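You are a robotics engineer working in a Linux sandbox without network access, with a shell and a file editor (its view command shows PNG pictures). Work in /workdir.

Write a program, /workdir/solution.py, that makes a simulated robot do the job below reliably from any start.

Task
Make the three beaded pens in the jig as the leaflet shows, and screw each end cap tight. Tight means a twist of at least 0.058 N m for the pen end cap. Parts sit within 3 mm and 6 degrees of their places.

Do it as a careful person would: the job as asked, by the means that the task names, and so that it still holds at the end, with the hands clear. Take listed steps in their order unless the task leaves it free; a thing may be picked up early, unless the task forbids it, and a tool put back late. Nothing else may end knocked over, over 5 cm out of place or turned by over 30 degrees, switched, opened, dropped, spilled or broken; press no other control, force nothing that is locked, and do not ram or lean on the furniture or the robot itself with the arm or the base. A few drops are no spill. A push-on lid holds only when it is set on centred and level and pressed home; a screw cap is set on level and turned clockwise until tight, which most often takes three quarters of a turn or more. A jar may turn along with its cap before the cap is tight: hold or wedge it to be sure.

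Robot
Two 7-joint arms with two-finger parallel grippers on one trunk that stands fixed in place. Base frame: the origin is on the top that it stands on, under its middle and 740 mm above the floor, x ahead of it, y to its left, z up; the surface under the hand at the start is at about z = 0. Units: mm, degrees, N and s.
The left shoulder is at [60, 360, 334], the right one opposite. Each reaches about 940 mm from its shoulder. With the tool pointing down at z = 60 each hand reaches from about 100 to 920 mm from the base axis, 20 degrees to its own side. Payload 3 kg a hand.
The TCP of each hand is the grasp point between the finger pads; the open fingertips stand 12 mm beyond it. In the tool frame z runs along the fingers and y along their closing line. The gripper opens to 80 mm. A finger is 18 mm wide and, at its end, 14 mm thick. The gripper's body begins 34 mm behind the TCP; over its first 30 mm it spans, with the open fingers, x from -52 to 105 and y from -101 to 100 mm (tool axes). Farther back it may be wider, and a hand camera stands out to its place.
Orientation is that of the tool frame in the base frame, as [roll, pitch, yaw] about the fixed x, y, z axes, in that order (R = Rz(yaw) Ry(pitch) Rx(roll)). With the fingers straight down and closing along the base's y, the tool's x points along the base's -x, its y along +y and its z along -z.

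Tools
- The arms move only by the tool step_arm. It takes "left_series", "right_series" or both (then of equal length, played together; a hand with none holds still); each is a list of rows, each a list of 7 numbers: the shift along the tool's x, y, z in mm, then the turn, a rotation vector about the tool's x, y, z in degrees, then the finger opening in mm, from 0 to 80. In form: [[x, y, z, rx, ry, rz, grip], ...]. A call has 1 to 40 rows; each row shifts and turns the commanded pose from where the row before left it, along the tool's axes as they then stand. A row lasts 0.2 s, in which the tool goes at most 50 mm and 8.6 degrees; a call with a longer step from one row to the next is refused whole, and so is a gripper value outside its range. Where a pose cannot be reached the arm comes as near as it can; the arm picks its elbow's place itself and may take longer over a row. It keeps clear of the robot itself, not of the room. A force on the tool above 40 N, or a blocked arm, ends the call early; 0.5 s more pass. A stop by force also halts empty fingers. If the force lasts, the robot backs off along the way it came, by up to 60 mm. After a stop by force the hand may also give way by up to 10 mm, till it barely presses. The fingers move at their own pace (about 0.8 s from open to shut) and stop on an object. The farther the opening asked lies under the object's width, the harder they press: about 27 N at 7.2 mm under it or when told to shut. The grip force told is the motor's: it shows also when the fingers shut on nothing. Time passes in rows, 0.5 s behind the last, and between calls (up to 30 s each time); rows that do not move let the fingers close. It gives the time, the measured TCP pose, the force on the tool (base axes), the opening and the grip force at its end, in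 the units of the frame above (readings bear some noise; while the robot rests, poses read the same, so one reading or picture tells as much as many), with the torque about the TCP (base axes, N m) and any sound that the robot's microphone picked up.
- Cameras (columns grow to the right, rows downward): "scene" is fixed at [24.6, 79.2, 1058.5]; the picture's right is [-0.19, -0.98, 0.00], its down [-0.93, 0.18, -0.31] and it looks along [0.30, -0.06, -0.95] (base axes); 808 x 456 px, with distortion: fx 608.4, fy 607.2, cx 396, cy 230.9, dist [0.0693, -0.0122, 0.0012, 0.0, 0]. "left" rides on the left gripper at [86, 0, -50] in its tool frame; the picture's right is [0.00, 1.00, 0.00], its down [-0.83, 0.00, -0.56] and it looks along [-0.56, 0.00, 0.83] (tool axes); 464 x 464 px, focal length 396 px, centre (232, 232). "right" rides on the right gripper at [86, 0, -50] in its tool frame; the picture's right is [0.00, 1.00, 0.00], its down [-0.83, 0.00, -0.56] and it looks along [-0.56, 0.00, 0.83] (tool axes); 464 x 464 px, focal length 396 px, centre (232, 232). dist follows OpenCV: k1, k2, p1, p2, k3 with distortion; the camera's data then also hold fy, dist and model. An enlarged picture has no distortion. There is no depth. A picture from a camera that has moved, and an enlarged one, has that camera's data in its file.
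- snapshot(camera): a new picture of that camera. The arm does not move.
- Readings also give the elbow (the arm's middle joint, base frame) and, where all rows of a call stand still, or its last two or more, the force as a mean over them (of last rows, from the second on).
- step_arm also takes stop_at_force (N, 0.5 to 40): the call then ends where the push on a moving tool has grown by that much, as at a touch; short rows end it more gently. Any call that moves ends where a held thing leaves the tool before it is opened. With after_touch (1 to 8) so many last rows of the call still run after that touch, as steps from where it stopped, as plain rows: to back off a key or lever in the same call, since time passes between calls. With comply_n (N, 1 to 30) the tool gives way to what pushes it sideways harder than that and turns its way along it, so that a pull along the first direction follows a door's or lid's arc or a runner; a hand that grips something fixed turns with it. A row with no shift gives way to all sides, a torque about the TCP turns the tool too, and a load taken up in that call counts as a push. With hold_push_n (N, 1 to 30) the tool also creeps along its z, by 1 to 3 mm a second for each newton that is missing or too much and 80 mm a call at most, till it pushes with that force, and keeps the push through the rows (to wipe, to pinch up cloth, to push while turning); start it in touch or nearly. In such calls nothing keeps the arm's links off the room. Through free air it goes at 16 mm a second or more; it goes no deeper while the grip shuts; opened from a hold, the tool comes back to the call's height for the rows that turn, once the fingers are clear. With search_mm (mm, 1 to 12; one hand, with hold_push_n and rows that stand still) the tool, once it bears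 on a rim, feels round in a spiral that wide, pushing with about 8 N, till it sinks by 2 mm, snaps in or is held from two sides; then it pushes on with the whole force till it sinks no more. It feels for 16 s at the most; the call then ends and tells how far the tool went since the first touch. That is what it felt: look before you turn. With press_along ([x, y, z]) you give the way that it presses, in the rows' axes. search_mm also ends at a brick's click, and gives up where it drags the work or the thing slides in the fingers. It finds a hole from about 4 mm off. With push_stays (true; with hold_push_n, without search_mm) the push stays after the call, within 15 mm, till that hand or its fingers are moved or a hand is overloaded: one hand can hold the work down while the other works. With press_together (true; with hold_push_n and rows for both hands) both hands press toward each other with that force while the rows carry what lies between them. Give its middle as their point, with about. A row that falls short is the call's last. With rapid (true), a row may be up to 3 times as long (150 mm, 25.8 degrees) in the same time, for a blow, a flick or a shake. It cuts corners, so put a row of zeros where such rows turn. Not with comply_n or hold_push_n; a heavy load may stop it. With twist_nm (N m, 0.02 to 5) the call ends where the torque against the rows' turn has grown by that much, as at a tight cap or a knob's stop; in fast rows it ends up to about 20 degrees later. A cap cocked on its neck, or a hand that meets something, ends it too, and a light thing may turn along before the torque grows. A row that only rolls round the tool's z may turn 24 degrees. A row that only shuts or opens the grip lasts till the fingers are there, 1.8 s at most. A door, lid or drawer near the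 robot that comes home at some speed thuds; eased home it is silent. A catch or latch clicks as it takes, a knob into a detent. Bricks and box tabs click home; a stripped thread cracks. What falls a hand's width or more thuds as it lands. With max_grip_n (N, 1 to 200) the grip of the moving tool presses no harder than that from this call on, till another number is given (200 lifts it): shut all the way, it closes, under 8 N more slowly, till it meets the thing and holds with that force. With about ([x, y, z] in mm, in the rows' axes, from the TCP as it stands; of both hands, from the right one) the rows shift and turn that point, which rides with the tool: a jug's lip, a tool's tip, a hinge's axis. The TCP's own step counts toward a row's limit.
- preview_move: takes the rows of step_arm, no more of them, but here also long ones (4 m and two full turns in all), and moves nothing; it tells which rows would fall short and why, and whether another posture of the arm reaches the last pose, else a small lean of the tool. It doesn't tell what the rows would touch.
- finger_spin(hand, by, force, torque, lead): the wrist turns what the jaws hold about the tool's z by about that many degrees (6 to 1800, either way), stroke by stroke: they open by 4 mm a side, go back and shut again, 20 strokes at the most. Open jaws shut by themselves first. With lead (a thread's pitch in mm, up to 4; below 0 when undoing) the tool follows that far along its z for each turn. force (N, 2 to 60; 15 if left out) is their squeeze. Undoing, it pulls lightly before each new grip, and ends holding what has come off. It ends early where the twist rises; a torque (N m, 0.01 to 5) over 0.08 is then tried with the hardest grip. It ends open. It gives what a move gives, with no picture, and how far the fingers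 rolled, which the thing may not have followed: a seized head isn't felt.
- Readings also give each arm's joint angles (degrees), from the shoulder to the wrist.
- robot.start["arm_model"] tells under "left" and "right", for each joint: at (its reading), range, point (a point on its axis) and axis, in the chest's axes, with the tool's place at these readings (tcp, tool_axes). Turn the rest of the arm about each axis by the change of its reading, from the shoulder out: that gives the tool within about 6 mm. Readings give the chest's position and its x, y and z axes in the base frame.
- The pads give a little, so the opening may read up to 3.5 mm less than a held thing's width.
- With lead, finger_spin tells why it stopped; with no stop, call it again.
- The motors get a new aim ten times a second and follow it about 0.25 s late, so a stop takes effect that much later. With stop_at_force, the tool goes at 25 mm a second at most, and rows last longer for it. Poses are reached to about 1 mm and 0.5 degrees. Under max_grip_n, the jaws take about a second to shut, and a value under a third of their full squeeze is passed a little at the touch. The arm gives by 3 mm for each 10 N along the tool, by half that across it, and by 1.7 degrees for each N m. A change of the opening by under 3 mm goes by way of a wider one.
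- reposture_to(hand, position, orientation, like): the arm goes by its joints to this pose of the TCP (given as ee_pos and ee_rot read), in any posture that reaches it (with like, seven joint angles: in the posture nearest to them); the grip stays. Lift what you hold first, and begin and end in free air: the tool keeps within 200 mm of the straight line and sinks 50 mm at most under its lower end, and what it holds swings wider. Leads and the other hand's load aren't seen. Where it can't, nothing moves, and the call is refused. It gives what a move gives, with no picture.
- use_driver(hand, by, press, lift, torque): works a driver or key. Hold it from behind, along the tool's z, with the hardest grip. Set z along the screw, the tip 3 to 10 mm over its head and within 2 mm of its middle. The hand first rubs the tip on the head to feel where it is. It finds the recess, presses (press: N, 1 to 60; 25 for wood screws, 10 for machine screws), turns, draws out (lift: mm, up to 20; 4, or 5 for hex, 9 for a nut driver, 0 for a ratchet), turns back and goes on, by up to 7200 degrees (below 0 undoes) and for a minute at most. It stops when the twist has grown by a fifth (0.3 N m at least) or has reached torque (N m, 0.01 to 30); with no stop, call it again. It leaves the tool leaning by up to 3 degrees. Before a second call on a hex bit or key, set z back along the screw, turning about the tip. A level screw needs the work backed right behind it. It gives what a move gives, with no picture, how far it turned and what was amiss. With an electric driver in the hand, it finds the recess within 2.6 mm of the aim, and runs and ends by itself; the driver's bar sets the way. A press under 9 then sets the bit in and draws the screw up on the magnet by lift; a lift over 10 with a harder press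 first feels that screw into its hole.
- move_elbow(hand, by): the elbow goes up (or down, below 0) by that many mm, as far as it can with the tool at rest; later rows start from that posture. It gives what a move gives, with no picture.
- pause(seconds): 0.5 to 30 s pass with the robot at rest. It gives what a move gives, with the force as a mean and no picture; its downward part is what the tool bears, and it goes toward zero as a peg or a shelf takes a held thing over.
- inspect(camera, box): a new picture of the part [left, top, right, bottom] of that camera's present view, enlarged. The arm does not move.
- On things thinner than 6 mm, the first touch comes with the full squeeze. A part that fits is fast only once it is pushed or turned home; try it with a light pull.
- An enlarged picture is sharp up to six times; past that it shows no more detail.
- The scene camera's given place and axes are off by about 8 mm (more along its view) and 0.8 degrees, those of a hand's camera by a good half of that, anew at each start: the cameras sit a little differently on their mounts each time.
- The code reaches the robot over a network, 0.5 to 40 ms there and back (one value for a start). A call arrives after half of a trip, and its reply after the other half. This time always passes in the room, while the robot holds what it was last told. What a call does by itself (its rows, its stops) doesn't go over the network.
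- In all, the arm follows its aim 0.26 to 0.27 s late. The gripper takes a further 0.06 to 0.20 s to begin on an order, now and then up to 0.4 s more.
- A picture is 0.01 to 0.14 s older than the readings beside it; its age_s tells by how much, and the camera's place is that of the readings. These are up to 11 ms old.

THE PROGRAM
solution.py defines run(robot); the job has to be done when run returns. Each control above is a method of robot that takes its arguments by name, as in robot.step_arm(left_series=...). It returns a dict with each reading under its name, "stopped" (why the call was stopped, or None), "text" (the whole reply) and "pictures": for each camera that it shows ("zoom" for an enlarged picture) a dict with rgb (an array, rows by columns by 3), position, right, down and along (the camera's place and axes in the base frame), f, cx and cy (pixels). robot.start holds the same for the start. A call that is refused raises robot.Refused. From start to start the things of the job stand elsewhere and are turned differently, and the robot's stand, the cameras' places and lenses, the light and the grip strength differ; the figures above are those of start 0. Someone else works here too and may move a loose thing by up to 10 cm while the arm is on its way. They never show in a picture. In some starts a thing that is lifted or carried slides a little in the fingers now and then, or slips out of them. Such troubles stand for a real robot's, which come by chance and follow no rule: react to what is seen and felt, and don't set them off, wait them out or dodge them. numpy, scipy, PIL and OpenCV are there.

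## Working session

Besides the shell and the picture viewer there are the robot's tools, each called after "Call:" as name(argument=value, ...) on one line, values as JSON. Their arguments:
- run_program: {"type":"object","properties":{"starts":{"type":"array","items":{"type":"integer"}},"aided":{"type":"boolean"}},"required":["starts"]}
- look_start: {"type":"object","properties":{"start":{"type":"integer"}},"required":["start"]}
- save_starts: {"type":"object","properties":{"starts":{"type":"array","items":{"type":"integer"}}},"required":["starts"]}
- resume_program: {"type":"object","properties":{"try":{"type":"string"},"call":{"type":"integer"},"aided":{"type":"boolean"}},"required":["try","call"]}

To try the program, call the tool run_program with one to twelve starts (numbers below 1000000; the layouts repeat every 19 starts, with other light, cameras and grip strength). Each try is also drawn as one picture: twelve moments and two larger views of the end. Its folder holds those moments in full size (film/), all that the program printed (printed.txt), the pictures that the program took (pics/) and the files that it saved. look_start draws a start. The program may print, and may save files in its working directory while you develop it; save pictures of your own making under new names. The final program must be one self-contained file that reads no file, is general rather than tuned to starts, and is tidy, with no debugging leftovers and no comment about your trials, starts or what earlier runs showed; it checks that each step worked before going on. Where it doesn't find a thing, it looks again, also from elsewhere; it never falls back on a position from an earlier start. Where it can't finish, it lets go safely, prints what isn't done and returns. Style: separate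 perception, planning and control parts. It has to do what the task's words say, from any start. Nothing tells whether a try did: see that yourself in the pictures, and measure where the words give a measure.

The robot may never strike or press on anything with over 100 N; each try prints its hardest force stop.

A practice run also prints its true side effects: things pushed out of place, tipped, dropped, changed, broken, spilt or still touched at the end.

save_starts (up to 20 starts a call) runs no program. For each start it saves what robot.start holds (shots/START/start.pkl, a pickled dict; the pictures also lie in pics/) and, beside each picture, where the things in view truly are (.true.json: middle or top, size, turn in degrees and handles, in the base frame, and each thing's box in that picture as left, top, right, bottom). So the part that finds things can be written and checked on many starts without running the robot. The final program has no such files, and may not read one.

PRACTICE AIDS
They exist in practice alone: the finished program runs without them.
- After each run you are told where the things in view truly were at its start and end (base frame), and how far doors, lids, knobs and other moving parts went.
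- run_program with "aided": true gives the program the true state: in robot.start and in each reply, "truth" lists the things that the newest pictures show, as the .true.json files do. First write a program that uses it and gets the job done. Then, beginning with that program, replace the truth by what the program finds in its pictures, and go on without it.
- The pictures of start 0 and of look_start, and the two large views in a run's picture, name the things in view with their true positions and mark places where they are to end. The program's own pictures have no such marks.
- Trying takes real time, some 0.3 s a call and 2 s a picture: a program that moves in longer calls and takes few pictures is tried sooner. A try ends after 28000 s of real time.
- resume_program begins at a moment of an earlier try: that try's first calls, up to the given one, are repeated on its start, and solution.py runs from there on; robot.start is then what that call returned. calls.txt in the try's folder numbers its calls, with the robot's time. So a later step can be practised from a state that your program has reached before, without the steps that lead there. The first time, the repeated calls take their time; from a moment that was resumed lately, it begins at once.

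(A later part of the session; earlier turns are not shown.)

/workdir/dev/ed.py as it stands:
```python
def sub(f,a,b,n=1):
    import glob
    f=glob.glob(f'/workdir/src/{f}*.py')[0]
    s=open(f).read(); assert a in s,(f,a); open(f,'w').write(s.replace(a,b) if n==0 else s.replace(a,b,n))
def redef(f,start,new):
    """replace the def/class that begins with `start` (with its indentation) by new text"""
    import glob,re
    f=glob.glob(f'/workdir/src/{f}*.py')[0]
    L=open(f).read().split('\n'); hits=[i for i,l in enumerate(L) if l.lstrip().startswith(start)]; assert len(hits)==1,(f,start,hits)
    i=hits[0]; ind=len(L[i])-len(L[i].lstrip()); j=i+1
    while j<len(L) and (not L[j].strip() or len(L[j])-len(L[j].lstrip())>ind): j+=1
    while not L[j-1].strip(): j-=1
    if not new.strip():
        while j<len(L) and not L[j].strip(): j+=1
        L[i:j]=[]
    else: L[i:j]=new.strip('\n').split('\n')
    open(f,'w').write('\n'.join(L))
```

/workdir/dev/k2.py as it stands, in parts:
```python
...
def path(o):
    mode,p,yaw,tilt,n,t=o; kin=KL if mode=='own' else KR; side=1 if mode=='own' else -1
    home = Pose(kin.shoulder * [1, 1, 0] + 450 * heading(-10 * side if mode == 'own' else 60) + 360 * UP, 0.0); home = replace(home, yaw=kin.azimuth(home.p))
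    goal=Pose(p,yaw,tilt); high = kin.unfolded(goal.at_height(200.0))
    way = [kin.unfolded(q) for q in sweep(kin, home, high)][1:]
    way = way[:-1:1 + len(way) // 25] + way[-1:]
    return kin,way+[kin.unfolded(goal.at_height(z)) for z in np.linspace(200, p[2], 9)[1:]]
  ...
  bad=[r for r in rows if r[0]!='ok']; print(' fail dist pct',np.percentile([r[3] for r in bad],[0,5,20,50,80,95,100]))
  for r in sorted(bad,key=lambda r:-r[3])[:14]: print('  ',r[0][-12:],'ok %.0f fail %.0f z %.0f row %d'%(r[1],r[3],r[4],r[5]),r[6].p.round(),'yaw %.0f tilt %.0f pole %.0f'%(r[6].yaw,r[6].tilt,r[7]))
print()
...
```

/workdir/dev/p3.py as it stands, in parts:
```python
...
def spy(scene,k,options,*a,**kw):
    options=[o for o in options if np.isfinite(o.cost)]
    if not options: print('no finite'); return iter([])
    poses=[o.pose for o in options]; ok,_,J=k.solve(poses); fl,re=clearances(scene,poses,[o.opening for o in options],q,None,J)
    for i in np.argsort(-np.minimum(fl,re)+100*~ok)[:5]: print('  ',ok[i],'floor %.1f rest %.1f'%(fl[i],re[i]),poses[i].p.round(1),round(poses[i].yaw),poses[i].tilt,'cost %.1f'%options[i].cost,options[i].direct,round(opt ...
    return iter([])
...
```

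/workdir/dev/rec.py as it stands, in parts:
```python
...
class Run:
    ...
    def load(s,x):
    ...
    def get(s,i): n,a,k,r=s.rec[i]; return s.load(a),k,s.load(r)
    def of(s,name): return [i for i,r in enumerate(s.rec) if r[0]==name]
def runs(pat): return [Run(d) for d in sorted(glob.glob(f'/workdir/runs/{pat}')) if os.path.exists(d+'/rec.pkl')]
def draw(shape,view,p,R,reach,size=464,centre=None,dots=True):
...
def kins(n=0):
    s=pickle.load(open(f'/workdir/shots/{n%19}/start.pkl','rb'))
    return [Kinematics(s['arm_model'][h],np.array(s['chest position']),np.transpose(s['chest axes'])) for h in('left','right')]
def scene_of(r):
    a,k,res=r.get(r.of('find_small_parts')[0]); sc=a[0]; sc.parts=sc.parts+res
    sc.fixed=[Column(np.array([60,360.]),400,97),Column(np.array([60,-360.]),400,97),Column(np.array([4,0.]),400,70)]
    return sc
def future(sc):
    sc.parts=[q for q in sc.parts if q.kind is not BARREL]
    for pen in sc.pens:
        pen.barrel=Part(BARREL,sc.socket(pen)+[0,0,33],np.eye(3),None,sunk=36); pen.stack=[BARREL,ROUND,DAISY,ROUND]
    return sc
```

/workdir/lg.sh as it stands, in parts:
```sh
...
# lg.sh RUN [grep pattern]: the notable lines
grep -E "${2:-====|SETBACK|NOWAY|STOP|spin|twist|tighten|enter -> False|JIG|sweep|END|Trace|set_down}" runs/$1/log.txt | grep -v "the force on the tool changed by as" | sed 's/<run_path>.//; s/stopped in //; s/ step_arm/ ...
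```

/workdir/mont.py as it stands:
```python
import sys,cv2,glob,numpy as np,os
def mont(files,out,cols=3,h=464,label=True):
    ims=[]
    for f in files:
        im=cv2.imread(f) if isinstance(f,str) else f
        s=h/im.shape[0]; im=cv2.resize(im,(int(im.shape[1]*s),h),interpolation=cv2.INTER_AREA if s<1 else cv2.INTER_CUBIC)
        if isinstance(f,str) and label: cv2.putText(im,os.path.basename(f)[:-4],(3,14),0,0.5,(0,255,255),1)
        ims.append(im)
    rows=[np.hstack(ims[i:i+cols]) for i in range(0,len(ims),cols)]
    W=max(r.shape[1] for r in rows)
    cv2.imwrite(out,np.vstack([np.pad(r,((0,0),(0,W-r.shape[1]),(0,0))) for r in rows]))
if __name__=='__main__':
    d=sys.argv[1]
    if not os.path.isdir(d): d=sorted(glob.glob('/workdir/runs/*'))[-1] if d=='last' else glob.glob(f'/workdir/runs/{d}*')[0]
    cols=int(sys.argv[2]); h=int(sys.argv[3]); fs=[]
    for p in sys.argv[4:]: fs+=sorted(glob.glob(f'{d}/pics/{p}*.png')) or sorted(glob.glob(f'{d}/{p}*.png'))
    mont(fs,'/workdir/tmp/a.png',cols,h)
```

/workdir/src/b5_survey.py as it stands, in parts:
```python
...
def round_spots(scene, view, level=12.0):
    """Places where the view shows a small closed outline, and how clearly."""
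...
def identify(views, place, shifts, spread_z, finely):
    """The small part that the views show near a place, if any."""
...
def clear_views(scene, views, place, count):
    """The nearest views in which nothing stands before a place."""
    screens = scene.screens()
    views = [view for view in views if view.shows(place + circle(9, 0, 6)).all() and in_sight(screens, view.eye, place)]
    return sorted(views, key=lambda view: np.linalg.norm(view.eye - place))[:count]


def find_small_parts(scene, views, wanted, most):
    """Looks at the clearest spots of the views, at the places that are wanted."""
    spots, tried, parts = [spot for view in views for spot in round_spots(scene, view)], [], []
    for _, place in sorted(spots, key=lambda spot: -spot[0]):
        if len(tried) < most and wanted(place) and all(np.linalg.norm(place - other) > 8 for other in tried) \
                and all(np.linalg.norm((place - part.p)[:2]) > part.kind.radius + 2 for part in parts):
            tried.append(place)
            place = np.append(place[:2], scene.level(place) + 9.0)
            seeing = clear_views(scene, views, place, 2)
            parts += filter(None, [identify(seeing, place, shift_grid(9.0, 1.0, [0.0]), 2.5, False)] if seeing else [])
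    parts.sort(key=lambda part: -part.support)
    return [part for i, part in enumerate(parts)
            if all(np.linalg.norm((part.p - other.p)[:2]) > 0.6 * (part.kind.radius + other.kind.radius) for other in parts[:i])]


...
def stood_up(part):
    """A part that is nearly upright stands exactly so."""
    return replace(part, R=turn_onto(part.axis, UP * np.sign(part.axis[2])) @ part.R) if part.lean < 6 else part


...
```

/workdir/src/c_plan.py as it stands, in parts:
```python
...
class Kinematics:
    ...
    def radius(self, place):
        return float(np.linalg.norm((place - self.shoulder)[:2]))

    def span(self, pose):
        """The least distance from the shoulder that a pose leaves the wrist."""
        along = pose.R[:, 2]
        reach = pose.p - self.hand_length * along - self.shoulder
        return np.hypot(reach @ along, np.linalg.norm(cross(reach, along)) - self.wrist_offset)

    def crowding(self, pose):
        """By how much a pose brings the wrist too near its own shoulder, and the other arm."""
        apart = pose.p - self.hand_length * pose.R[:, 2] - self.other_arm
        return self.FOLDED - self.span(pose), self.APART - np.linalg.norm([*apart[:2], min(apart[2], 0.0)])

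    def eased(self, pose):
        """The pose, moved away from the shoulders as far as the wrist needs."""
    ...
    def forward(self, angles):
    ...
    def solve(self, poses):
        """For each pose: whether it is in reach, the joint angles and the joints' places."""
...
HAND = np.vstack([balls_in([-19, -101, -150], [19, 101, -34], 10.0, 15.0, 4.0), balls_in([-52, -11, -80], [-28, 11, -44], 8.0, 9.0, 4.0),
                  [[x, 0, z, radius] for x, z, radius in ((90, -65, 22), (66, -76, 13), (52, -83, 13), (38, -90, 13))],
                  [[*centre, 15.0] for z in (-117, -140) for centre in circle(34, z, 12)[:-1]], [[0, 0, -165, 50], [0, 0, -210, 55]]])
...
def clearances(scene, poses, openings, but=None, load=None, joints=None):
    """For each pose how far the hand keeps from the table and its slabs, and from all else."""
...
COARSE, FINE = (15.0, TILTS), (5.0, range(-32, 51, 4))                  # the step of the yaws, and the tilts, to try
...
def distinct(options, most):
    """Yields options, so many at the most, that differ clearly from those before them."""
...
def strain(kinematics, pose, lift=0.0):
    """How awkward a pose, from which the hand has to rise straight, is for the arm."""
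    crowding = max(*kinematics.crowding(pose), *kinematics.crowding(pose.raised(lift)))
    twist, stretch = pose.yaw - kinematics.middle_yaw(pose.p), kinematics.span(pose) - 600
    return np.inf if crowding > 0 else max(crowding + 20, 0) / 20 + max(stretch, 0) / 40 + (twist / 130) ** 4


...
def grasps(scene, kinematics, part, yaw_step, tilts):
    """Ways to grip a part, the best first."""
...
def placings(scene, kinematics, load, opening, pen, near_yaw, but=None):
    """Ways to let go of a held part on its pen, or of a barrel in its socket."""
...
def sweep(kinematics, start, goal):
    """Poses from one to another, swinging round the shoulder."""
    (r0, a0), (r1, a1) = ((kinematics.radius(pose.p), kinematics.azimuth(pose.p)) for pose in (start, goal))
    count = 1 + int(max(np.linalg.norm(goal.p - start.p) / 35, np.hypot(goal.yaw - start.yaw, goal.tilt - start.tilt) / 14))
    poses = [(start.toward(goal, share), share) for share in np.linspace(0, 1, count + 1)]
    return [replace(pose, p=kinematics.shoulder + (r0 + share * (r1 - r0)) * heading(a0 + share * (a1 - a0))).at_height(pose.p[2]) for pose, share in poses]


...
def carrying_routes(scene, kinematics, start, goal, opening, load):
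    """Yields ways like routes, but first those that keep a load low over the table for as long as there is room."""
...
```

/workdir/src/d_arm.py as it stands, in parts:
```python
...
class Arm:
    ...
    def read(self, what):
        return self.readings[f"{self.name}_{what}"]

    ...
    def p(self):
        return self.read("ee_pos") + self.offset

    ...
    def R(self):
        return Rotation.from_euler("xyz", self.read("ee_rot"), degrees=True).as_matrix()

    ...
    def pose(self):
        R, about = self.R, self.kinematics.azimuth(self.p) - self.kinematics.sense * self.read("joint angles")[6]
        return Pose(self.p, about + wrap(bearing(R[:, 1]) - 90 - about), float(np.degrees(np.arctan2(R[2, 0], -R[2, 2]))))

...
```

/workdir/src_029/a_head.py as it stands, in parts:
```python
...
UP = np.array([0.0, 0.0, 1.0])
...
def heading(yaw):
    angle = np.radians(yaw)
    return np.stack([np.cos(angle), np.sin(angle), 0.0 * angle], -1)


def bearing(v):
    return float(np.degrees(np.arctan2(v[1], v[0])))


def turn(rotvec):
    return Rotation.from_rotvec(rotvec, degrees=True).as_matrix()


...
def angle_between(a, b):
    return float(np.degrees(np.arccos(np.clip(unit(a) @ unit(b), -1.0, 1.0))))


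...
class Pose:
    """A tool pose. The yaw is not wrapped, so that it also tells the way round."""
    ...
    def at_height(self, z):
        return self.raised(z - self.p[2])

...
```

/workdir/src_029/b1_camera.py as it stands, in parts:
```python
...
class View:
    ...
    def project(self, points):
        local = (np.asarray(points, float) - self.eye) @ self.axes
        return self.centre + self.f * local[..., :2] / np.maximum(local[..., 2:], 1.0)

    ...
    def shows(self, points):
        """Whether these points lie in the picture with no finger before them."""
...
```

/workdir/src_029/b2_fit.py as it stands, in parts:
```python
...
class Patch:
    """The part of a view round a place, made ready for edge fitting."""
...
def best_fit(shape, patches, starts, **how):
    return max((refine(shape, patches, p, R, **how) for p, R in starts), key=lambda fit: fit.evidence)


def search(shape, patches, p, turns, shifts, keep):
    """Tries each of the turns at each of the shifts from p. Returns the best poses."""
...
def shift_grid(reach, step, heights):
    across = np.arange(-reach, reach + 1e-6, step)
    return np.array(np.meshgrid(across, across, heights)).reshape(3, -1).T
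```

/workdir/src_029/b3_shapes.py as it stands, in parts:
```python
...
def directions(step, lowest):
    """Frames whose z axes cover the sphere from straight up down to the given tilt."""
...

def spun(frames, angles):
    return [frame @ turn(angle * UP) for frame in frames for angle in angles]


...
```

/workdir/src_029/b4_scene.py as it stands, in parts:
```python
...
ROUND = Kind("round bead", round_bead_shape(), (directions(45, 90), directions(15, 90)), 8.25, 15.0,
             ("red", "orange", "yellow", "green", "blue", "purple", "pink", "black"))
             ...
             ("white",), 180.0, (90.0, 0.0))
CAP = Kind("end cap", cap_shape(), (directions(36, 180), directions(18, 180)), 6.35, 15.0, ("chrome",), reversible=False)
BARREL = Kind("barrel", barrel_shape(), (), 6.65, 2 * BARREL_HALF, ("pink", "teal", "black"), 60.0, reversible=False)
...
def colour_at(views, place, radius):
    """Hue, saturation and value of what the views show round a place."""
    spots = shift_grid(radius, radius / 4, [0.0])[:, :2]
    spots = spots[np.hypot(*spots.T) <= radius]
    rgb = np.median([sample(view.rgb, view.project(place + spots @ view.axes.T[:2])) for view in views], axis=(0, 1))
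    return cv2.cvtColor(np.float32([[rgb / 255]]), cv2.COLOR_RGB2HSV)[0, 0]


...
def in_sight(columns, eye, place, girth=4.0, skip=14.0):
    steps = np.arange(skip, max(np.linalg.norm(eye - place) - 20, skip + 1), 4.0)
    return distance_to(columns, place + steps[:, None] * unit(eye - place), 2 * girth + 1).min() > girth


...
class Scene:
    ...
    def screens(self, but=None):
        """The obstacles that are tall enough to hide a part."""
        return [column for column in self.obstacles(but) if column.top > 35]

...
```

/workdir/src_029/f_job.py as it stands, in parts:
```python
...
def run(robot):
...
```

```bash
cd /workdir && awk '$1>=240 && $1<=280' runs/030_start86/log.txt | grep -v "changed by as much" | cut -c1-200; cat > tmp/t1.py <<'E'
exec(open('/workdir/dev/rec.py').read())
r=Run('030_start92')
a,k,res=r.get(3); sc,views=a[0],a[1]; P=np.array([201,-298,6.])
ims=[]
for v in views:
    if v.shows(P):
        c=v.project(P).astype(int); sp=[(round(s,2),q) for s,q in round_spots(sc,v) if np.linalg.norm((q-P)[:2])<15]; print(v.eye,c,sp,in_sight(sc.screens(),v.eye,P))
        ims.append(cv2.resize(cv2.getRectSubPix(v.rgb,(120,120),tuple(map(float,c)))[:,:,::-1],(400,400),interpolation=cv2.INTER_CUBIC))
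spots=sorted([s for v in views for s in round_spots(sc,v)],key=lambda s:-s[0]); print([i for i,s in enumerate(spots) if np.linalg.norm((s[1]-P)[:2])<15],len(spots))
seeing=clear_views(sc,views,P+[0,0,3],2); f=identify(seeing,P+[0,0,3],shift_grid(9.0,1.0,[0.0]),2.5,False); print(len(seeing),f, colour_at(seeing,P,6.0))
cv2.imwrite('/workdir/tmp/a.png',np.hstack(ims))
E
python3 tmp/t1.py
```

```text
 244   419   #57 measure_barrel 0.8s 2v barrel [ 188.8 -105.4   81.5] lean 0.5 yaw -138.4 sup 0.72 tip [ 189.2 -105.   150.5] <black barrel err [0.8 0.6 0.5] yaw -47 tilt 0>
 244   419 fit ======== green round bead -> pink  real 653 cpu 81
 248   433   #58 measure_part 0.8s 2v round bead [381.7 -12.6   7.8] lean 43.1 yaw 5.3 sup 0.77 hsv [145.6699981689453, 0.5600000023841858, 0.699999988079071] <green bead err [ 0.7  0.4 -0.2] yaw -168
 250   437   #59 measure_part 1.3s 3v round bead [381.7 -12.7   8. ] lean 43.6 yaw 9.0 sup 0.75 hsv [145.0500030517578, 0.5699999928474426, 0.7099999785423279] <green bead err [ 0.7  0.3 -0. ] yaw -16
 251   445  approach -> right [381.7 -12.7  21.7] yaw -15 tilt 0 cost 28.1 direct False at [ 0.   0.  13.7] q [ 74  24 -22 140  27  20  42]
 257   450   #60 measure_again 0.0s sup 0.76 moved [ 0.2 -0.4  0. ] tip [ 0.2 -0.4  0. ] <green bead err [ 1.  -0.1 -0. ] yaw -168 tilt 44>
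 269   463   #61 measure_load 0.2s sup 0.68 at [-0.6 -0.3 13.2] axis [ 49  49 -72] moved [-0.  -0.3 -0.1] <green bead err [-0.   0.3  0.3] yaw -168 tilt 45>
 269   463  pick -> width 14.5 of 16.5 F 21.2
 273   475  set_down -> [310.7 -40.3  59.2] yaw 30 tilt 34
 277   484   #62 measure_part 0.9s 2v round bead [303.1 -43.    8.2] lean 44.2 yaw 7.4 sup 0.78 hsv [147.69000244140625, 0.5600000023841858, 0.7300000190734863] <green bead err [ 0.1 -0.   0.2] yaw -1
 279   489   #63 measure_part 1.5s 3v round bead [303.1 -42.9   8. ] lean 44.0 yaw 10.8 sup 0.77 hsv [146.2100067138672, 0.5600000023841858, 0.7200000286102295] <green bead err [0.1 0.1 0. ] yaw -127 
 280   497  approach -> right [303.1 -42.9  13.7] yaw 128 tilt 0 cost 2.7 direct True at [0.  0.  5.7] q [ 61  17  -6 154  10   9 -83]
[ 257.24 -499.61  406.16] [603  64] [(np.float32(0.38), array([ 199.58, -302.7 ,   12.  ]))] True
[ 447.84 -421.47  406.76] [791  20] [(np.float32(0.33), array([ 209.89, -302.64,   12.  ]))] True
[ 228.53 -251.55  406.96] [397 372] [(np.float32(0.36), array([ 199.54, -297.4 ,   12.  ])), (np.float32(0.35), array([ 205.84, -296.5 ,   12.  ]))] True
[ 427.61 -170.5   405.86] [ 26 192] [(np.float32(0.34), array([ 204.28, -295.54,   12.  ]))] True
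[43, 45, 48, 50, 52] 95
2 None [29.52  0.21  0.6 ]
```

View /workdir/tmp/a.png

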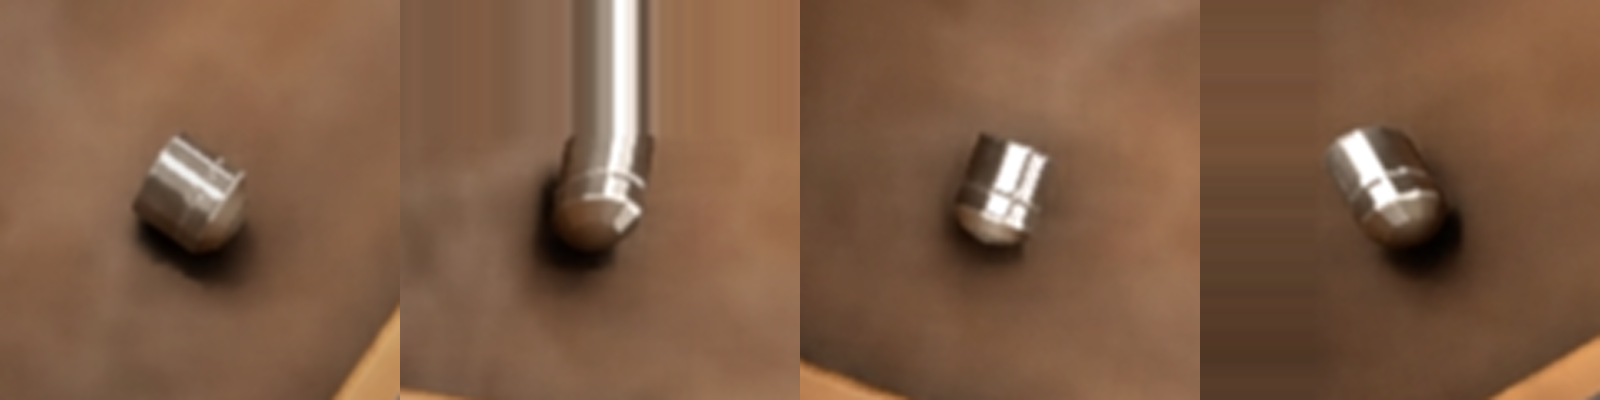

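```bash
cd /workdir && cat > tmp/t2.py <<'E'
exec(open('/workdir/dev/rec.py').read())
from heapq import merge
def show(run,xy):
    r=Run(run); sc=scene_of(r); part=min(sc.parts,key=lambda q:np.linalg.norm(q.p[:2]-xy)); part=stood_up(part); future(sc)
    print(run,part.kind.name,part.p,part.lean)
    for n,k in zip('LR',kins(int(run.split('start')[1]))):
        for o in islice(distinct(grasps(sc,k,part,*COARSE),3),3):
            pl=next(placings(sc,k,o.load,o.opening,sc.pens[0],o.pose.yaw),None) if o.direct else None
            ok,q,_=k.solve([o.pose])
            print('  ',n,'r%.0f'%k.radius(part.p),'cost %.1f'%o.cost,'yaw %.0f tilt %.0f'%(o.pose.yaw,o.pose.tilt),o.load.p,o.direct,'strain %.1f'%strain(k,o.pose,25),'span %.0f'%k.span(o.pose),np.round(k.crowding(o.pose)),pl and round(pl.cost,1),np.round(q[0]))
    return sc
sc=show('030_start88',[261,402]); show('030_start86',[150,256]); show('030_start89',[126,-254]); show('030_start86',[240,-375])
k=kins(88)[1]; print(k.hand_length,k.wrist_offset,k.limits.tolist(),k.points)
E
python3 tmp/t2.py; grep -B2 "SETBACK" runs/030_start93/log.txt runs/030_start89/log.txt -h | grep -v NOWAY | sed 's/, approached as far as the arm can//; s/stopped in//' | cut -c1-240
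```

```text
030_start88 round bead [261.24 401.96   6.68] 88.97444924473582
   L r205 cost 24.6 yaw 90 tilt 50 [-6.   -0.    7.83] False strain 0.9 span 253 [ -31. -726.] None [ -4.  23. -28. 161.  65.  58.  -8.]
   L r205 cost 25.3 yaw 90 tilt 45 [-6.   -0.    7.96] False strain 1.6 span 237 [ -15. -710.] None [ -1.  20. -28. 164.  68.  53.  -7.]
   L r205 cost 26.0 yaw 75 tilt 45 [-6.    0.    7.96] False strain 0.5 span 260 [ -38. -714.] None [ -5.  19. -21. 162.  54.  50.  -5.]
   R r788 cost 23.8 yaw 105 tilt -12 [1.71 0.   8.46] False strain 1.9 span 677 [-455.  -49.] None [ 73.  65.   2.  67.   7.  39. -36.]
   R r788 cost 24.0 yaw 105 tilt 0 [0.   0.   7.02] False strain 2.7 span 709 [-487.  -42.] None [ 75.  73.   0.  47.  -0.  59. -30.]
   R r788 cost 24.8 yaw 90 tilt 0 [0.   0.   7.02] False strain 2.7 span 709 [-487.  -42.] None [ 75.  73.   0.  47.  -0.  59. -15.]
030_start86 round bead [150.32 256.06   6.98] 0.0
   L r138 cost 5.8 yaw -75 tilt 50 [-6.    0.    7.37] True strain 0.0 span 261 [ -39. -301.] 2.9 [ 49.  19.   8. 165. -21.  47.   5.]
   L r138 cost 5.8 yaw -30 tilt 45 [-6.    0.    7.54] True strain 0.4 span 244 [ -22. -386.] 2.5 [ 49.  16.  -6. 168.  17.  41.  -4.]
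   L r138 cost 5.9 yaw -90 tilt 50 [-6.    0.    7.37] True strain 0.1 span 251 [ -29. -288.] 2.9 [ 48.  20.  14. 166. -34.  48.   9.]
   R r623 cost 4.8 yaw 165 tilt -24 [6.   0.   7.56] True strain 0.0 span 545 [-323.  -57.] 1.1 [  74.   43.    5.  107.   37.   35. -119.]
   R r623 cost 5.8 yaw 120 tilt -24 [ 3.43 -0.    8.71] True strain 0.0 span 499 [-277.  -64.] 1.3 [ 65.  42.  19. 117.  38.   6. -80.]
   R r623 cost 6.3 yaw 0 tilt 45 [-6.   -0.    7.54] True strain 0.9 span 594 [-372. -121.] 2.0 [71. 51.  1. 93. 47. 64. 39.]
030_start89 end cap [ 125.97 -254.02    5.47] 0.0
   L r617 cost 16.2 yaw -135 tilt -32 [6.   0.   9.43] False strain 0.0 span 497 [-275.  -82.] None [  64.   42.   21.  114.   61.   15. -116.]
   L r617 cost 16.2 yaw -150 tilt -32 [6.   0.   9.43] False strain 0.0 span 516 [-294.  -78.] None [  71.   42.   11.  111.   56.   28. -122.]
   L r617 cost 18.4 yaw 15 tilt 50 [-6.    0.    9.71] False strain 1.5 span 554 [-332. -137.] None [ 71.  47.   2. 102.  63.  56.  38.]
   R r125 cost 17.8 yaw 15 tilt 50 [-6.    0.    9.71] False strain 0.9 span 240 [ -18. -418.] None [ 59.  20. -15. 167.  36.  47. -10.]
   R r125 cost 17.8 yaw 90 tilt 50 [-6.   -0.    9.71] False strain 0.2 span 249 [ -27. -281.] None [ 59.  19.  10. 167. -26.  46.   7.]
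   R r125 cost 18.0 yaw 30 tilt 50 [-6.   -0.    9.71] False strain 0.2 span 251 [ -29. -380.] None [ 58.  19.  -9. 166.  23.  46.  -6.]
030_start86 end cap [ 240.38 -374.91   15.53] 0.0
   L r757 cost 3.9 yaw -150 tilt 0 [0.   0.   6.17] True strain 2.9 span 677 [-455.  -20.] 0.4 [ 76.  62.  -0.  67.   0.  51. -74.]
   L r757 cost 4.0 yaw -165 tilt 0 [0.   0.   6.17] True strain 2.9 span 677 [-455.  -20.] 0.5 [ 76.  62.  -0.  67.   0.  51. -89.]
   L r757 cost 4.0 yaw -135 tilt 0 [0.   0.   6.17] True strain 2.9 span 677 [-455.  -20.] 0.3 [ 76.  62.  -0.  67.   0.  51. -59.]
   R r181 cost 12.6 yaw -15 tilt 35 [-5.    0.    7.68] False strain 0.4 span 244 [ -22. -594.] None [ -4.  11.  -2. 169.   9.  35.  -1.]
   R r181 cost 12.8 yaw 15 tilt 35 [-5.   -0.    7.68] False strain 0.5 span 241 [ -19. -540.] None [ -6.  11.   5. 169. -18.  35.   1.]
   R r181 cost 13.0 yaw -30 tilt 35 [-5.    0.    7.68] False strain 0.7 span 238 [ -16. -616.] None [ -3.  11.  -6. 169.  23.  35.  -2.]
207.0 87.969597460637 [[-161.0, 161.0], [-96.0, 96.0], [-161.0, 161.0], [9.0, 171.0], [-161.0, 161.0], [-30.0, 176.0], [-206.0, 116.0]] [[  60.1 -359.9  333.9]
 [  60.1 -359.9  333.9]
 [ 132.6 -329.1  640. ]
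 [ 202.6 -290.6  619.5]
 [ 535.5 -107.3  520.3]
 [ 535.5 -107.3  520.3]
 [ 612.3  -64.4  413.3]]
 372   617 fit ======== white daisy bead -> pink  real 928 cpu 108
 374   632   STOP right step_arm  {'right hand out of reach': 'row 32 (row 32: the arm would meet the other arm; short by 21.0 mm and 0.0 degrees)'} [261.3 262.9 324.4] F [-0.7, -0.6, -0.8] q [ 40  12  33 113   0  38 -19]
 374   632 recover SETBACK <run_path>.Setback: the arm was stopped on its way
--
 858  1612   STOP left step_arm  {'left hand out of reach': "row 12 (row 12: the arm would meet the robot's body; short by 5.0 mm and 0.0 degrees)"} [ 190.6 -372.5   80.9] F [0.8, -0.1, 0.4] q [ 43  75  57  64 -34  68 -93]
 858  1612 recover SETBACK <run_path>.Setback: the arm was stopped on its way
--
 874  1652   #158 measure_again 0.0s sup 0.66 moved [-0.5  0.3  0. ] tip [-0.5  0.3  0. ] <end cap err [-1.5  0.8 -0.7] yaw 93 tilt 0>
 880  1659   STOP left step_arm  {'left hand out of reach': "row 6 (row 6: the arm would meet the robot's body; short by 5.0 mm and 0.0 degrees)"} [ 190.5 -372.4   22.3] F [0.4, 0.4, -1.1] q [ 39  99  84  58 -70  78 -87]
 880  1659 recover SETBACK <run_path>.Setback: the fingers met something
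--
 893  1727   STOP left step_arm  {'left hand out of reach': "row 1 (row 1: the arm would meet the robot's body; short by 21.0 mm and 0.0 degrees)"} [ 195.  -374.    86.9] F [0.7, -1.0, -0.5] q [ 39  64  48  84 -24  40 -64]
 893  1727 recover SETBACK <run_path>.Setback: the arm was stopped on its way
--
 576   990  approach -> left [401.5  99.8  21.7] yaw -135 tilt 0 cost 1.0 direct True at [0.  0.  6.4] q [-101  -23  146  147   43   19 -128]
 582   995   #121 measure_again 0.0s sup 0.05 moved [ 0.3 -0.4  0. ] tip [ 0.3 -0.4  0. ] <blue bead err [ 65.8 -55.6   0.3] yaw 108 tilt 0>
 582   995 recover SETBACK <run_path>.Setback: it is no longer where it was seen
--
 708  1241   #140 measure_again 0.0s sup 0.71 moved [-0.1 -0.2  0. ] tip [-0.1 -0.2  0. ] <end cap err [ 0.9 -0.1 -0.5] yaw -171 tilt 0>
 714  1248   STOP right step_arm  {'right hand out of reach': "row 6 (row 6: the arm would meet the robot's body; short by 4.0 mm and 0.0 degrees)"} [ 127.5 -247.9   28.6] F [0.1, 0.5, 0.7] q [  2  29  49 164 -41  59  24]
 714  1248 recover SETBACK <run_path>.Setback: the fingers met something
--
 724  1292 recover SETBACK <run_path>.Setback: no way to grip it was found
```

```bash
cd /workdir && cat > tmp/t2.py <<'E'
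exec(open('/workdir/dev/rec.py').read())
r=Run('030_start88'); sc=scene_of(r); future(sc); load=r.get(120)[2]
sc.parts=[q for q in sc.parts if np.linalg.norm(q.p[:2]-[261,402])>10]
k=kins(88)[1]; start=Pose(np.array([258.6,401.2,41.1]),75.); goal=Pose(np.array([300.6,51.,195.]),75.)
print([len(l) for l in carrying_routes(sc,k,start,goal,16,load)])
for z in (41,65,100,150,200,250,300):
    e=k.eased(start.at_height(z)); print(z,e.p,k.span(e),k.solve([e])[0],clearances(sc,[e],16,load=load))
sw=[k.eased(p) for p in sweep(k,start.at_height(65),goal.at_height(65))]
print(np.array([p.p for p in sw]),k.solve(sw)[0],np.minimum(*clearances(sc,sw,16,load=load)))
print(sc.leaflet.p, bearing(sc.leaflet.R[:,0]))
E
python3 tmp/t2.py; grep -c NOWAY runs/030_*/log.txt | tr '\n' ' '
```

```text
[3, 3, 3, 3]
41 [258.6 401.2  41. ] 703.8510624959516 [ True] (array([21.]), array([11.01]))
65 [258.6 401.2  65. ] 701.3266843466603 [ True] (array([25.]), array([11.01]))
100 [278.67 405.38 100.  ] 708.418236234567 [ True] (array([25.]), array([25.]))
150 [303.23 410.49 150.  ] 720.2432734953243 [ True] (array([25.]), array([25.]))
200 [316.27 413.2  200.  ] 730.1335824013111 [False] (array([25.]), array([25.]))
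250 [319.54 413.88 250.  ] 738.4795214442081 [False] (array([25.]), array([25.]))
300 [319.54 413.88 300.  ] 748.439712730736 [False] (array([25.]), array([25.]))
[[258.6  401.2   65.  ]
 [269.72 368.89  65.  ]
 [279.36 336.51  65.  ]
 [287.52 304.13  65.  ]
 [294.2  271.78  65.  ]
 [299.42 239.54  65.  ]
 [303.19 207.44  65.  ]
 [305.5  175.54  65.  ]
 [306.39 143.9   65.  ]
 [305.86 112.56  65.  ]
 [303.92  81.58  65.  ]
 [300.6   51.    65.  ]] [ True  True  True  True  True  True  True  True  True  True  True  True] [ 11.01  10.83  18.42  24.07  23.89  25.    25.     7.88 -15.52 -13.    -4.47 -20.99]
[467.79  19.14   0.01] -3.283142384201254
runs/030_start85/log.txt:0 runs/030_start86/log.txt:22 runs/030_start87/log.txt:0 runs/030_start88/log.txt:144 runs/030_start89/log.txt:24 runs/030_start90/log.txt:1 runs/030_start91/log.txt:0 runs/030_start92/log.txt:159 runs/030_start93/log.txt:63 runs/030_start94/log.txt:0 
```

```bash
cd /workdir && cat > tmp/t3.py <<'E'
exec(open('/workdir/dev/rec.py').read())
import re
K=dict(zip(('left','right'),kins(0))); seen=set()
def seg(a,b,c,z0,z1):
    P=a+np.linspace(0,1,30)[:,None]*(b-a); return np.min(np.hypot(np.linalg.norm(P[:,:2]-c,axis=1),P[:,2]-np.clip(P[:,2],z0,z1)))
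for f in sorted(glob.glob('/workdir/runs/0[23]*/log.txt')):
    for l in open(f):
        m=re.search(r'STOP (\w+) .*would meet the (\w+).*short by ([\d.]+).*\} \[(.*?)\] F .* q \[(.*?)\]',l)
        if m:
            k=K[m[1]]; q=np.array(m[5].split(),float); tcp,tool,pts,_=k.forward(q[None]); tcp,tool,pts=tcp[0],tool[0],pts[0]
            key=tuple(np.round(tcp/25))
            if key in seen: continue
            seen.add(key)
            own=k.shoulder[:2]; oth=own*[1,-1]; fl=tcp-150*tool[:,2]
            hand=tcp+HAND[:,:3]@tool.T
            d=lambda c,z1: (round(seg(pts[3],pts[4],c,0,z1)),round(seg(pts[4],pts[6],c,0,z1)),round(seg(pts[6],tcp-40*tool[:,2],c,0,z1)),round(np.min(np.hypot(np.linalg.norm(hand[:,:2]-c,axis=1),np.maximum(hand[:,2]-z1,0))-HAND[:,3])))
            print(f[14:25],m[1][0],m[2][:5],np.round(tcp).astype(int),q.astype(int),'own',d(own,334),'oth',d(oth,334 if m[2]=='robot' else 560),'trunk',d(np.array([4,0.]),1100))
E
python3 tmp/t3.py | cut -c1-200; ls start0/pics
```

```text
027_start63 l robot [ 194 -312   50] [ 46  53  35  95 -25  39 -63] own (327, 590, 680, 574) oth (229, 163, 151, 99) trunk (225, 305, 366, 261)
027_start63 l other [ 201 -313  144] [ 28  57  60  95 -45  54 -51] own (327, 597, 681, 575) oth (246, 169, 157, 104) trunk (263, 321, 370, 265)
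030_start86 r robot [150 257  87] [ 59  33  23 122  23  10 -65] own (325, 482, 592, 504) oth (257, 177, 153, 105) trunk (142, 178, 277, 171)
030_start86 r other [152 254 188] [ 58  19  23 124  21  22 -60] own (324, 478, 590, 501) oth (265, 180, 156, 109) trunk (135, 180, 276, 169)
030_start86 r robot [143 257  23] [ 54  44  26 120   2   3 -52] own (326, 475, 591, 501) oth (270, 173, 149, 101) trunk (163, 181, 273, 166)
030_start86 r other [148 257 187] [ 45  22  36 124  10  21 -52] own (324, 478, 592, 503) oth (270, 175, 152, 104) trunk (151, 186, 277, 170)
030_start86 l other [ 255 -376   58] [ 41  82  67  62 -71  74 -36] own (327, 682, 761, 666) oth (221, 196, 196, 117) trunk (250, 393, 452, 347)
030_start89 r robot [ 125 -250   44] [ -2  25  55 166 -37  60  21] own (213, 203, 158, 99) oth (530, 530, 542, 411) trunk (238, 225, 225, 119)
030_start89 r robot [ 128 -247   28] [  2  29  49 164 -41  59  24] own (222, 207, 162, 103) oth (530, 530, 540, 410) trunk (242, 225, 225, 118)
030_start92 l robot [-42 116 473] [  64  -45   21  133   28  115 -151] own (314, 370, 325, 257) oth (599, 499, 499, 397) trunk (118, 80, 80, -16)
030_start92 r robot [ -76 -208  492] [ 49 -57  39 127  19 141 -19] own (321, 348, 294, 256) oth (639, 570, 570, 496) trunk (176, 164, 164, 55)
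030_start92 r robot [ -74 -214  491] [126 -40  -8 132  15 125  31] own (315, 344, 288, 254) oth (615, 575, 575, 500) trunk (134, 134, 170, 62)
030_start93 r other [256 264 323] [ 40  12  33 113   0  38 -19] own (327, 527, 627, 531) oth (298, 236, 225, 134) trunk (187, 252, 341, 248)
030_start93 l robot [ 189 -374   82] [ 43  75  57  64 -34  68 -93] own (327, 679, 748, 644) oth (224, 171, 147, 99) trunk (246, 391, 425, 330)
030_start93 l robot [ 190 -372   17] [ 39  99  84  58 -70  78 -87] own (321, 681, 746, 642) oth (232, 172, 147, 100) trunk (253, 396, 423, 328)
000_left.json
000_left.png
000_right.json
000_right.png
000_scene.json
000_scene.png
```

```bash
cd /workdir && cat > dev/rc1.py <<'E'
# recall of the survey as recorded
exec(open('/workdir/dev/rec.py').read())
def truths(a):
    T={}
    for v in a[1]:
        for t in (v['truth'] if isinstance(v,dict) else v.truth):
            if ('bead' in t['name'] or 'cap' in t['name']) and not any(w in t['name'] for w in('board','leaflet','jig')): T[tuple(np.round(np.array(t['centre'])/4))]=t
    return list(T.values())
if __name__=='__main__':
  for r in runs('02[69]_*')+runs('030_*'):
    i=r.of('find_small_parts')[0]; n,a,k,res=r.rec[i]; T=truths(a); out=[]
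    for t in T:
        q=min(res,key=lambda q:np.linalg.norm(q['p']-t['centre'])); d=np.linalg.norm(q['p']-t['centre'])
        if d>6 or q['part'].split()[0] not in t['name'] or q['support']<0.48: out.append(f"{t['name'][-12:]}{np.round(t['centre']).astype(int)} t{t['tilt']} d{d:.0f} {q['part'][:3]}{q['support']:.2f}")
    gh=[f"G{q['part'][:3]}{q['support']:.2f}" for q in res if min(np.linalg.norm(q['p']-t['centre']) for t in T)>6]
    print(r.dir[-11:],int(r.dir.split('start')[1])%19,len(T),'tilted',[(t['name'][-8:],t['tilt']) for t in T if t['tilt']>10],'|',out,gh)
E
python3 dev/rc1.py | cut -c1-250
```

```text
026_start57 0 12 tilted [] | [] ['Grou0.72', 'Grou0.70', 'Gend0.44', 'Grou0.44']
026_start58 1 12 tilted [] | [] ['Grou0.75', 'Grou0.68', 'Gend0.49', 'Gend0.48']
026_start59 2 12 tilted [('isy bead', 180), ('nge bead', 180)] | [] ['Grou0.75', 'Grou0.57', 'Gend0.45', 'Gend0.41']
026_start60 3 13 tilted [] | [] ['Grou0.66', 'Gend0.45', 'Gend0.42']
026_start61 4 12 tilted [('nge bead', 45), ('red bead', 81), ('ple bead', 99)] | [] ['Grou0.75', 'Grou0.74', 'Gwoo0.43']
026_start62 5 12 tilted [] | [] ['Grou0.74', 'Grou0.72', 'Gwoo0.53', 'Gend0.46']
026_start63 6 12 tilted [] | [] ['Grou0.75', 'Grou0.71', 'Gwoo0.53', 'Gwoo0.52']
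026_start64 7 14 tilted [] | [] []
026_start65 8 12 tilted [('isy bead', 180), ('lue bead', 99)] | [] ['Grou0.78', 'Grou0.76', 'Gend0.45', 'Gend0.45']
026_start66 9 14 tilted [('isy bead', 90), ('lue bead', 135), ('ern bead', 90)] | [] []
029_start75 18 12 tilted [('nge bead', 62)] | [] ['Grou0.81', 'Grou0.78', 'Grou0.51', 'Grou0.48']
029_start76 0 12 tilted [] | [] ['Grou0.73', 'Grou0.67', 'Gend0.42']
029_start77 1 12 tilted [] | ['daisy bead[342 268  19] t0 d3 dai0.42'] ['Grou0.74', 'Grou0.70', 'Gend0.45', 'Gend0.42']
029_start78 2 12 tilted [('isy bead', 180), ('nge bead', 180)] | [] ['Grou0.74', 'Grou0.67', 'Gend0.44', 'Gend0.44']
029_start79 3 12 tilted [] | [] ['Grou0.78', 'Grou0.62', 'Gend0.45']
029_start80 4 14 tilted [('nge bead', 45), ('red bead', 81), ('ple bead', 99)] | [] ['Gdai0.40']
029_start81 5 14 tilted [] | [] ['Gwoo0.48', 'Grou0.44', 'Gend0.44']
029_start82 6 13 tilted [] | ['daisy bead[224 118  19] t0 d10 dai0.41'] ['Grou0.76', 'Gend0.44', 'Gend0.44', 'Gwoo0.44', 'Gdai0.41']
029_start83 7 14 tilted [] | [] []
029_start84 8 12 tilted [('isy bead', 180), ('lue bead', 99)] | [] ['Grou0.76', 'Grou0.72', 'Gend0.45', 'Gend0.43']
030_start85 9 14 tilted [('isy bead', 90), ('lue bead', 135), ('ern bead', 90)] | [] []
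030_start86 10 12 tilted [('een bead', 44), ('ern bead', 54), (' end cap', 161)] | ['lantern bead[150  61  10] t54 d4 rou0.54'] ['Grou0.75', 'Grou0.73', 'Gend0.40']
030_start87 11 12 tilted [('isy bead', 90)] | ['daisy bead[219 300  11] t90 d2 dai0.44'] ['Grou0.69', 'Grou0.57', 'Gend0.47']
030_start88 12 12 tilted [] | ['pen end cap[364 -42   8] t0 d7 end0.68'] ['Grou0.75', 'Grou0.72', 'Gend0.68', 'Gend0.43', 'Gend0.41']
030_start89 13 12 tilted [('ink bead', 81)] | [] ['Grou0.78', 'Grou0.75']
030_start90 14 12 tilted [('isy bead', 62), ('red bead', 99)] | ['daisy bead[296 354  11] t62 d1 dai0.42'] ['Grou0.74', 'Gwoo0.49', 'Gend0.43', 'Gend0.42']
030_start91 15 14 tilted [] | [] ['Gwoo0.51', 'Gwoo0.50']
030_start92 16 14 tilted [(' end cap', 90)] | ['pen end cap[ 201 -298    6] t90 d128 end0.57'] []
030_start93 17 12 tilted [('ink bead', 81), ('nge bead', 118)] | [] ['Grou0.78', 'Grou0.73']
030_start94 18 12 tilted [('nge bead', 62)] | [] ['Grou0.76', 'Grou0.72', 'Gend0.47', 'Gend0.43']
```

```bash
cd /workdir && cat > tmp/t1.py <<'E'
exec(open('/workdir/dev/rec.py').read())
r=Run('030_start92')
a,k,res=r.get(3); sc,views=a[0],a[1]; P=np.array([201,-298,6.])
spots=sorted([s for v in views for s in round_spots(sc,v)],key=lambda s:-s[0])
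tried=[]
for c,p in spots:
    if 40<p[0]<680 and all(np.linalg.norm(p-o)>8 for o in tried) and all(np.linalg.norm((p-q.p)[:2])>q.kind.radius+2 or (np.linalg.norm((p-q.p)[:2])<99 and not any(np.linalg.norm((o-q.p)[:2])<12 for o in tried)) for q in res): tried.append(p)
print([ (i,np.round(p[:2])) for i,p in enumerate(tried) if np.linalg.norm((p-P)[:2])<15],len(tried))
for place in ([199.6,-302.7,9],[199.5,-297.4,9],[201,-298,6.35]):
  place=np.array(place); seeing=clear_views(sc,views,place,2); patches=[Patch(v,place,23) for v in seeing]
  for step in (36,30):
    for h in ([0.],[-2.5,0.]):
      t=time.time(); st=search(CAP.shape,patches,place,directions(step,180),shift_grid(9.,1.,h),4); f=best_fit(CAP.shape,patches,st,spread=(5,5,2.5,30,30,30))
      print(step,h,f.p,round(angle_between(f.R[:,2],UP)),round(f.support,2),round(f.evidence,1),round(time.time()-t,2))
print(colour_at(seeing,P,4.4))
cv2.imwrite('/workdir/tmp/a.png',np.hstack([draw(CAP.shape,v,f.p,f.R,16) for v in seeing]))
E
python3 tmp/t1.py
```

```text
[(15, array([ 200., -303.])), (16, array([ 206., -297.]))] 49
36 [0.0] [ 198.48 -297.59    7.96] 66 0.39 2.9 0.24
36 [-2.5, 0.0] [ 198.59 -299.02    6.29] 78 0.38 2.3 0.26
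30 [0.0] [ 200.15 -298.35    6.48] 93 0.48 10.2 0.23
30 [-2.5, 0.0] [ 200.06 -298.42    5.91] 94 0.47 9.1 0.23
36 [0.0] [ 198.46 -297.58    7.93] 66 0.4 3.7 0.18
36 [-2.5, 0.0] [ 198.68 -298.94    6.28] 77 0.39 3.2 0.22
30 [0.0] [ 198.48 -297.58    7.96] 66 0.39 3.1 0.2
30 [-2.5, 0.0] [ 200.08 -298.39    5.86] 93 0.48 10.0 0.21
36 [0.0] [ 198.44 -298.79    7.36] 77 0.39 3.3 0.19
36 [-2.5, 0.0] [ 198.05 -298.23    3.11] 67 0.39 3.2 0.21
30 [0.0] [ 198.   -297.8     5.61] 67 0.36 0.4 0.21
30 [-2.5, 0.0] [ 198.78 -301.6     7.87] 119 0.34 -0.4 0.22
[26.67  0.16  0.66]
```

View /workdir/tmp/a.png

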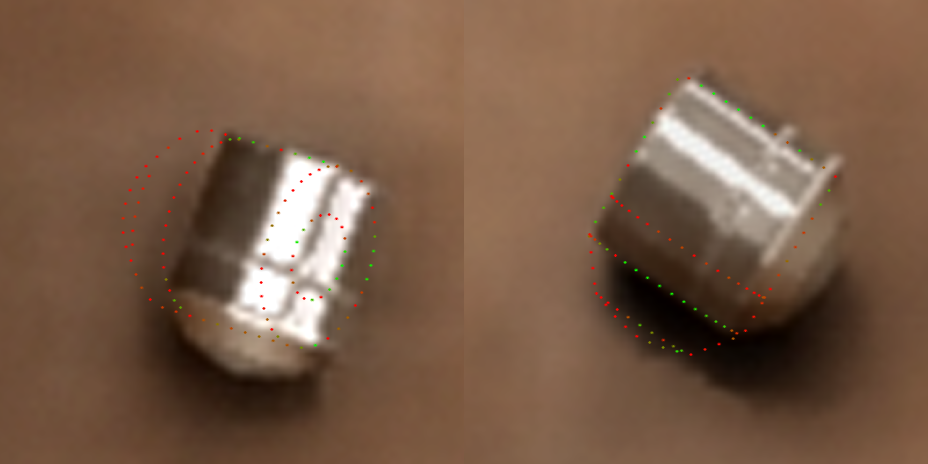

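```bash
cd /workdir && python3 - <<'E'
import sys; sys.path.insert(0,'/workdir/dev')
from ed import *
sub('b3','''def spun(frames, angles):''','''def leaning(*ways):
    """Frames whose z axes lean by each tilt given, toward yaws so far apart."""
    return [turn(tilt * heading(yaw)) for tilt, step in ways for yaw in np.arange(0.0, 360.0, step)]


def spun(frames, angles):''')
sub('b4','''(directions(36, 180), directions(18, 180))''','''(leaning((0, 360), (45, 60), (90, 12), (160, 45)), directions(18, 180))''')
sub('b5','shift_grid(9.0, 1.0, [0.0]), 2.5, False)','shift_grid(9.0, 1.0, [-3.0, 0.0, 3.0]), 2.5, False)')
E
cat > dev/rc2.py <<'E'
exec(open('/workdir/dev/rc1.py').read().split("if __name__")[0])
for r in (runs('030_*')+runs('029_start77')+runs('029_start82'))[int(sys.argv[1])::2]:
    i=r.of('find_small_parts')[0]; a,k,old=r.get(i); T=truths(a); out=[]; t0=time.time(); sc=scene_of(r); sc.parts=a[0].parts
    res=find_small_parts(sc,a[1],lambda p:40<p[0]<680,28)
    for t in T:
        q=min(res,key=lambda q:np.linalg.norm(q.p-t['centre'])); d=np.linalg.norm(q.p-t['centre'])
        if d>4 or q.kind.name.split()[0] not in t['name'] or q.support<0.48 or ('cap' in t['name'] and t['tilt']>10): out.append(f"{t['name'][-12:]}{np.round(t['centre']).astype(int)} t{t['tilt']} d{d:.0f} {q.kind.name[:3]}{q.support:.2f} l{q.lean:.0f}")
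    gh=[f"{q.kind.name[:3]}{q.support:.2f}({q.p[0]:.0f},{q.p[1]:.0f},{q.p[2]:.0f})" for q in res if min(np.linalg.norm(q.p-t['centre']) for t in T)>6 and not (q.kind is ROUND and q.support>.55)]
    print(r.dir[-11:],'%.0fs'%(time.time()-t0),out,gh,flush=True)
E
(python3 dev/rc2.py 0 > tmp/o0 & python3 dev/rc2.py 1 > tmp/o1; wait); sort tmp/o0 tmp/o1 | cut -c1-260; grep -E "cap" runs/030_start86/log.txt | grep -E "measure_part|measure_load" | cut -c1-190 | head -14
```

```text
029_start77 23s ['daisy bead[342 268  19] t0 d3 dai0.42 l11'] ['end0.46(291,4,19)', 'end0.45(290,-16,19)']
029_start82 25s ['daisy bead[224 118  19] t0 d6 dai0.45 l2'] ['rou0.51(306,-108,16)', 'woo0.48(377,-280,20)', 'end0.44(306,-87,18)']
030_start85 28s [] ['end0.40(194,45,15)']
030_start86 27s ['lantern bead[150  61  10] t54 d4 rou0.55 l81', 'pen end cap[ 379 -496    7] t161 d1 end0.60 l158'] ['end0.43(203,-71,16)', 'end0.41(220,-86,15)']
030_start87 21s ['d green bead[237  82   7] t0 d5 rou0.65 l5', 'daisy bead[219 300  11] t90 d1 dai0.43 l0'] ['woo0.52(308,-107,8)', 'end0.42(307,-88,22)']
030_start88 23s [] ['end0.42(289,14,19)', 'end0.41(324,15,30)', 'end0.41(313,16,14)']
030_start89 25s ['pen end cap[ 126 -254    8] t0 d4 end0.72 l1'] []
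030_start90 24s ['daisy bead[296 354  11] t62 d1 dai0.41 l19'] ['woo0.51(251,-55,17)', 'woo0.48(239,-56,17)']
030_start91 24s [] ['woo0.50(305,-9,12)', 'end0.45(308,11,20)', 'woo0.41(444,-141,12)']
030_start92 25s ['lantern bead[458 175  11] t0 d4 lan0.73 l2', 'pen end cap[ 201 -298    6] t90 d1 end0.46 l91'] []
030_start93 26s [] ['end0.41(308,-138,13)']
030_start94 26s [] ['end0.48(308,10,20)', 'end0.48(308,-11,20)']
 830  1896   #154 measure_part 2.0s 2v end cap [370.8 -53.2   7.5] lean 0.0 yaw -6.1 sup 0.76 hsv [32.900001525878906, 0.10000000149011612, 0.6100000143051147] <end cap err [-0.2  0.8 -0.5] 
 849  1924   #156 measure_load 0.2s sup 0.68 at [-0.2 -0.1  6.3] axis [   0    0 -100] moved [ 0.  -0.1 -0.4] <end cap err [ 0.1  0.8 -0.2] yaw 68 tilt 0>
 854  1931   #158 measure_load 0.2s sup 0.58 at [-0.2 -0.2  6.4] axis [   0   -1 -100] moved [-0.  -0.2 -0.3] <end cap err [0.2 0.7 0.5] yaw 8 tilt 0>
 856  1933   #159 measure_load 0.2s sup 0.61 at [-0.2 -0.2  6.4] axis [   0    0 -100] moved [-0.  -0.2 -0.3] <end cap err [0.2 0.6 0. ] yaw 8 tilt 0>
 941  2176   #166 measure_part 3.4s 2v end cap [ 380.  -496.4    7.5] lean 162.9 yaw 111.6 sup 0.70 hsv [23.329999923706055, 0.4699999988079071, 0.3799999952316284] <end cap err [ 1.  -0.4  
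 943  2183   #167 measure_part 3.7s 3v end cap [ 379.8 -496.3    7.6] lean 159.1 yaw 117.0 sup 0.62 hsv [19.350000381469727, 0.30000001192092896, 0.4099999964237213] <end cap err [ 0.8 -0.3 
 962  2215   #169 measure_load 0.2s sup 0.57 at [ 4.8 -0.2  5.7] axis [54  0 84] moved [-0.  -0.2 -1.1] <end cap err [-0.4  0.5 -0.1] yaw 59 tilt 162>
 973  2248   #170 measure_part 3.4s 2v end cap [ 240.  -374.7   15. ] lean 0.0 yaw -1.7 sup 0.66 hsv [26.31999969482422, 0.25, 0.4399999976158142] <end cap err [-0.   0.3 -1. ] yaw -90 tilt 
 992  2275   #172 measure_load 0.3s sup 0.66 at [-0.2 -0.2  7.2] axis [   0   -1 -100] moved [ 0.  -0.2  0. ] <end cap err [-0.1  0.  -1.3] yaw -90 tilt 1>
1003  2302   #173 measure_part 4.0s 2v end cap [ 458.5 -469.1   11.4] lean 88.5 yaw 30.3 sup 0.55 hsv [28.56999969482422, 0.1599999964237213, 0.5199999809265137] <end cap err [-0.5 -2.1  5.4
1005  2310   #174 measure_part 2.9s 3v end cap [ 459.7 -467.1    6.3] lean 90.4 yaw 31.7 sup 0.66 hsv [22.219999313354492, 0.1899999976158142, 0.5600000023841858] <end cap err [ 0.7 -0.1  0.
1023  2338   #176 measure_load 0.2s sup 0.69 at [ 0.4 -0.1  6.4] axis [100   0   1] moved [ 0.  -0.1 -1. ] <end cap err [0.  0.  0.4] yaw 31 tilt 91>
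1031  2360   #177 measure_part 4.0s 2v end cap [ 436.7 -457.8    7.3] lean 96.3 yaw 30.7 sup 0.52 hsv [25.90999984741211, 0.1599999964237213, 0.5299999713897705] <end cap err [0.7 0.2 1.3] y
1033  2368   #178 measure_part 4.3s 3v end cap [ 436.8 -457.7    6.2] lean 89.0 yaw 24.9 sup 0.68 hsv [27.270000457763672, 0.1599999964237213, 0.5400000214576721] <end cap err [0.8 0.3 0.2] 
```

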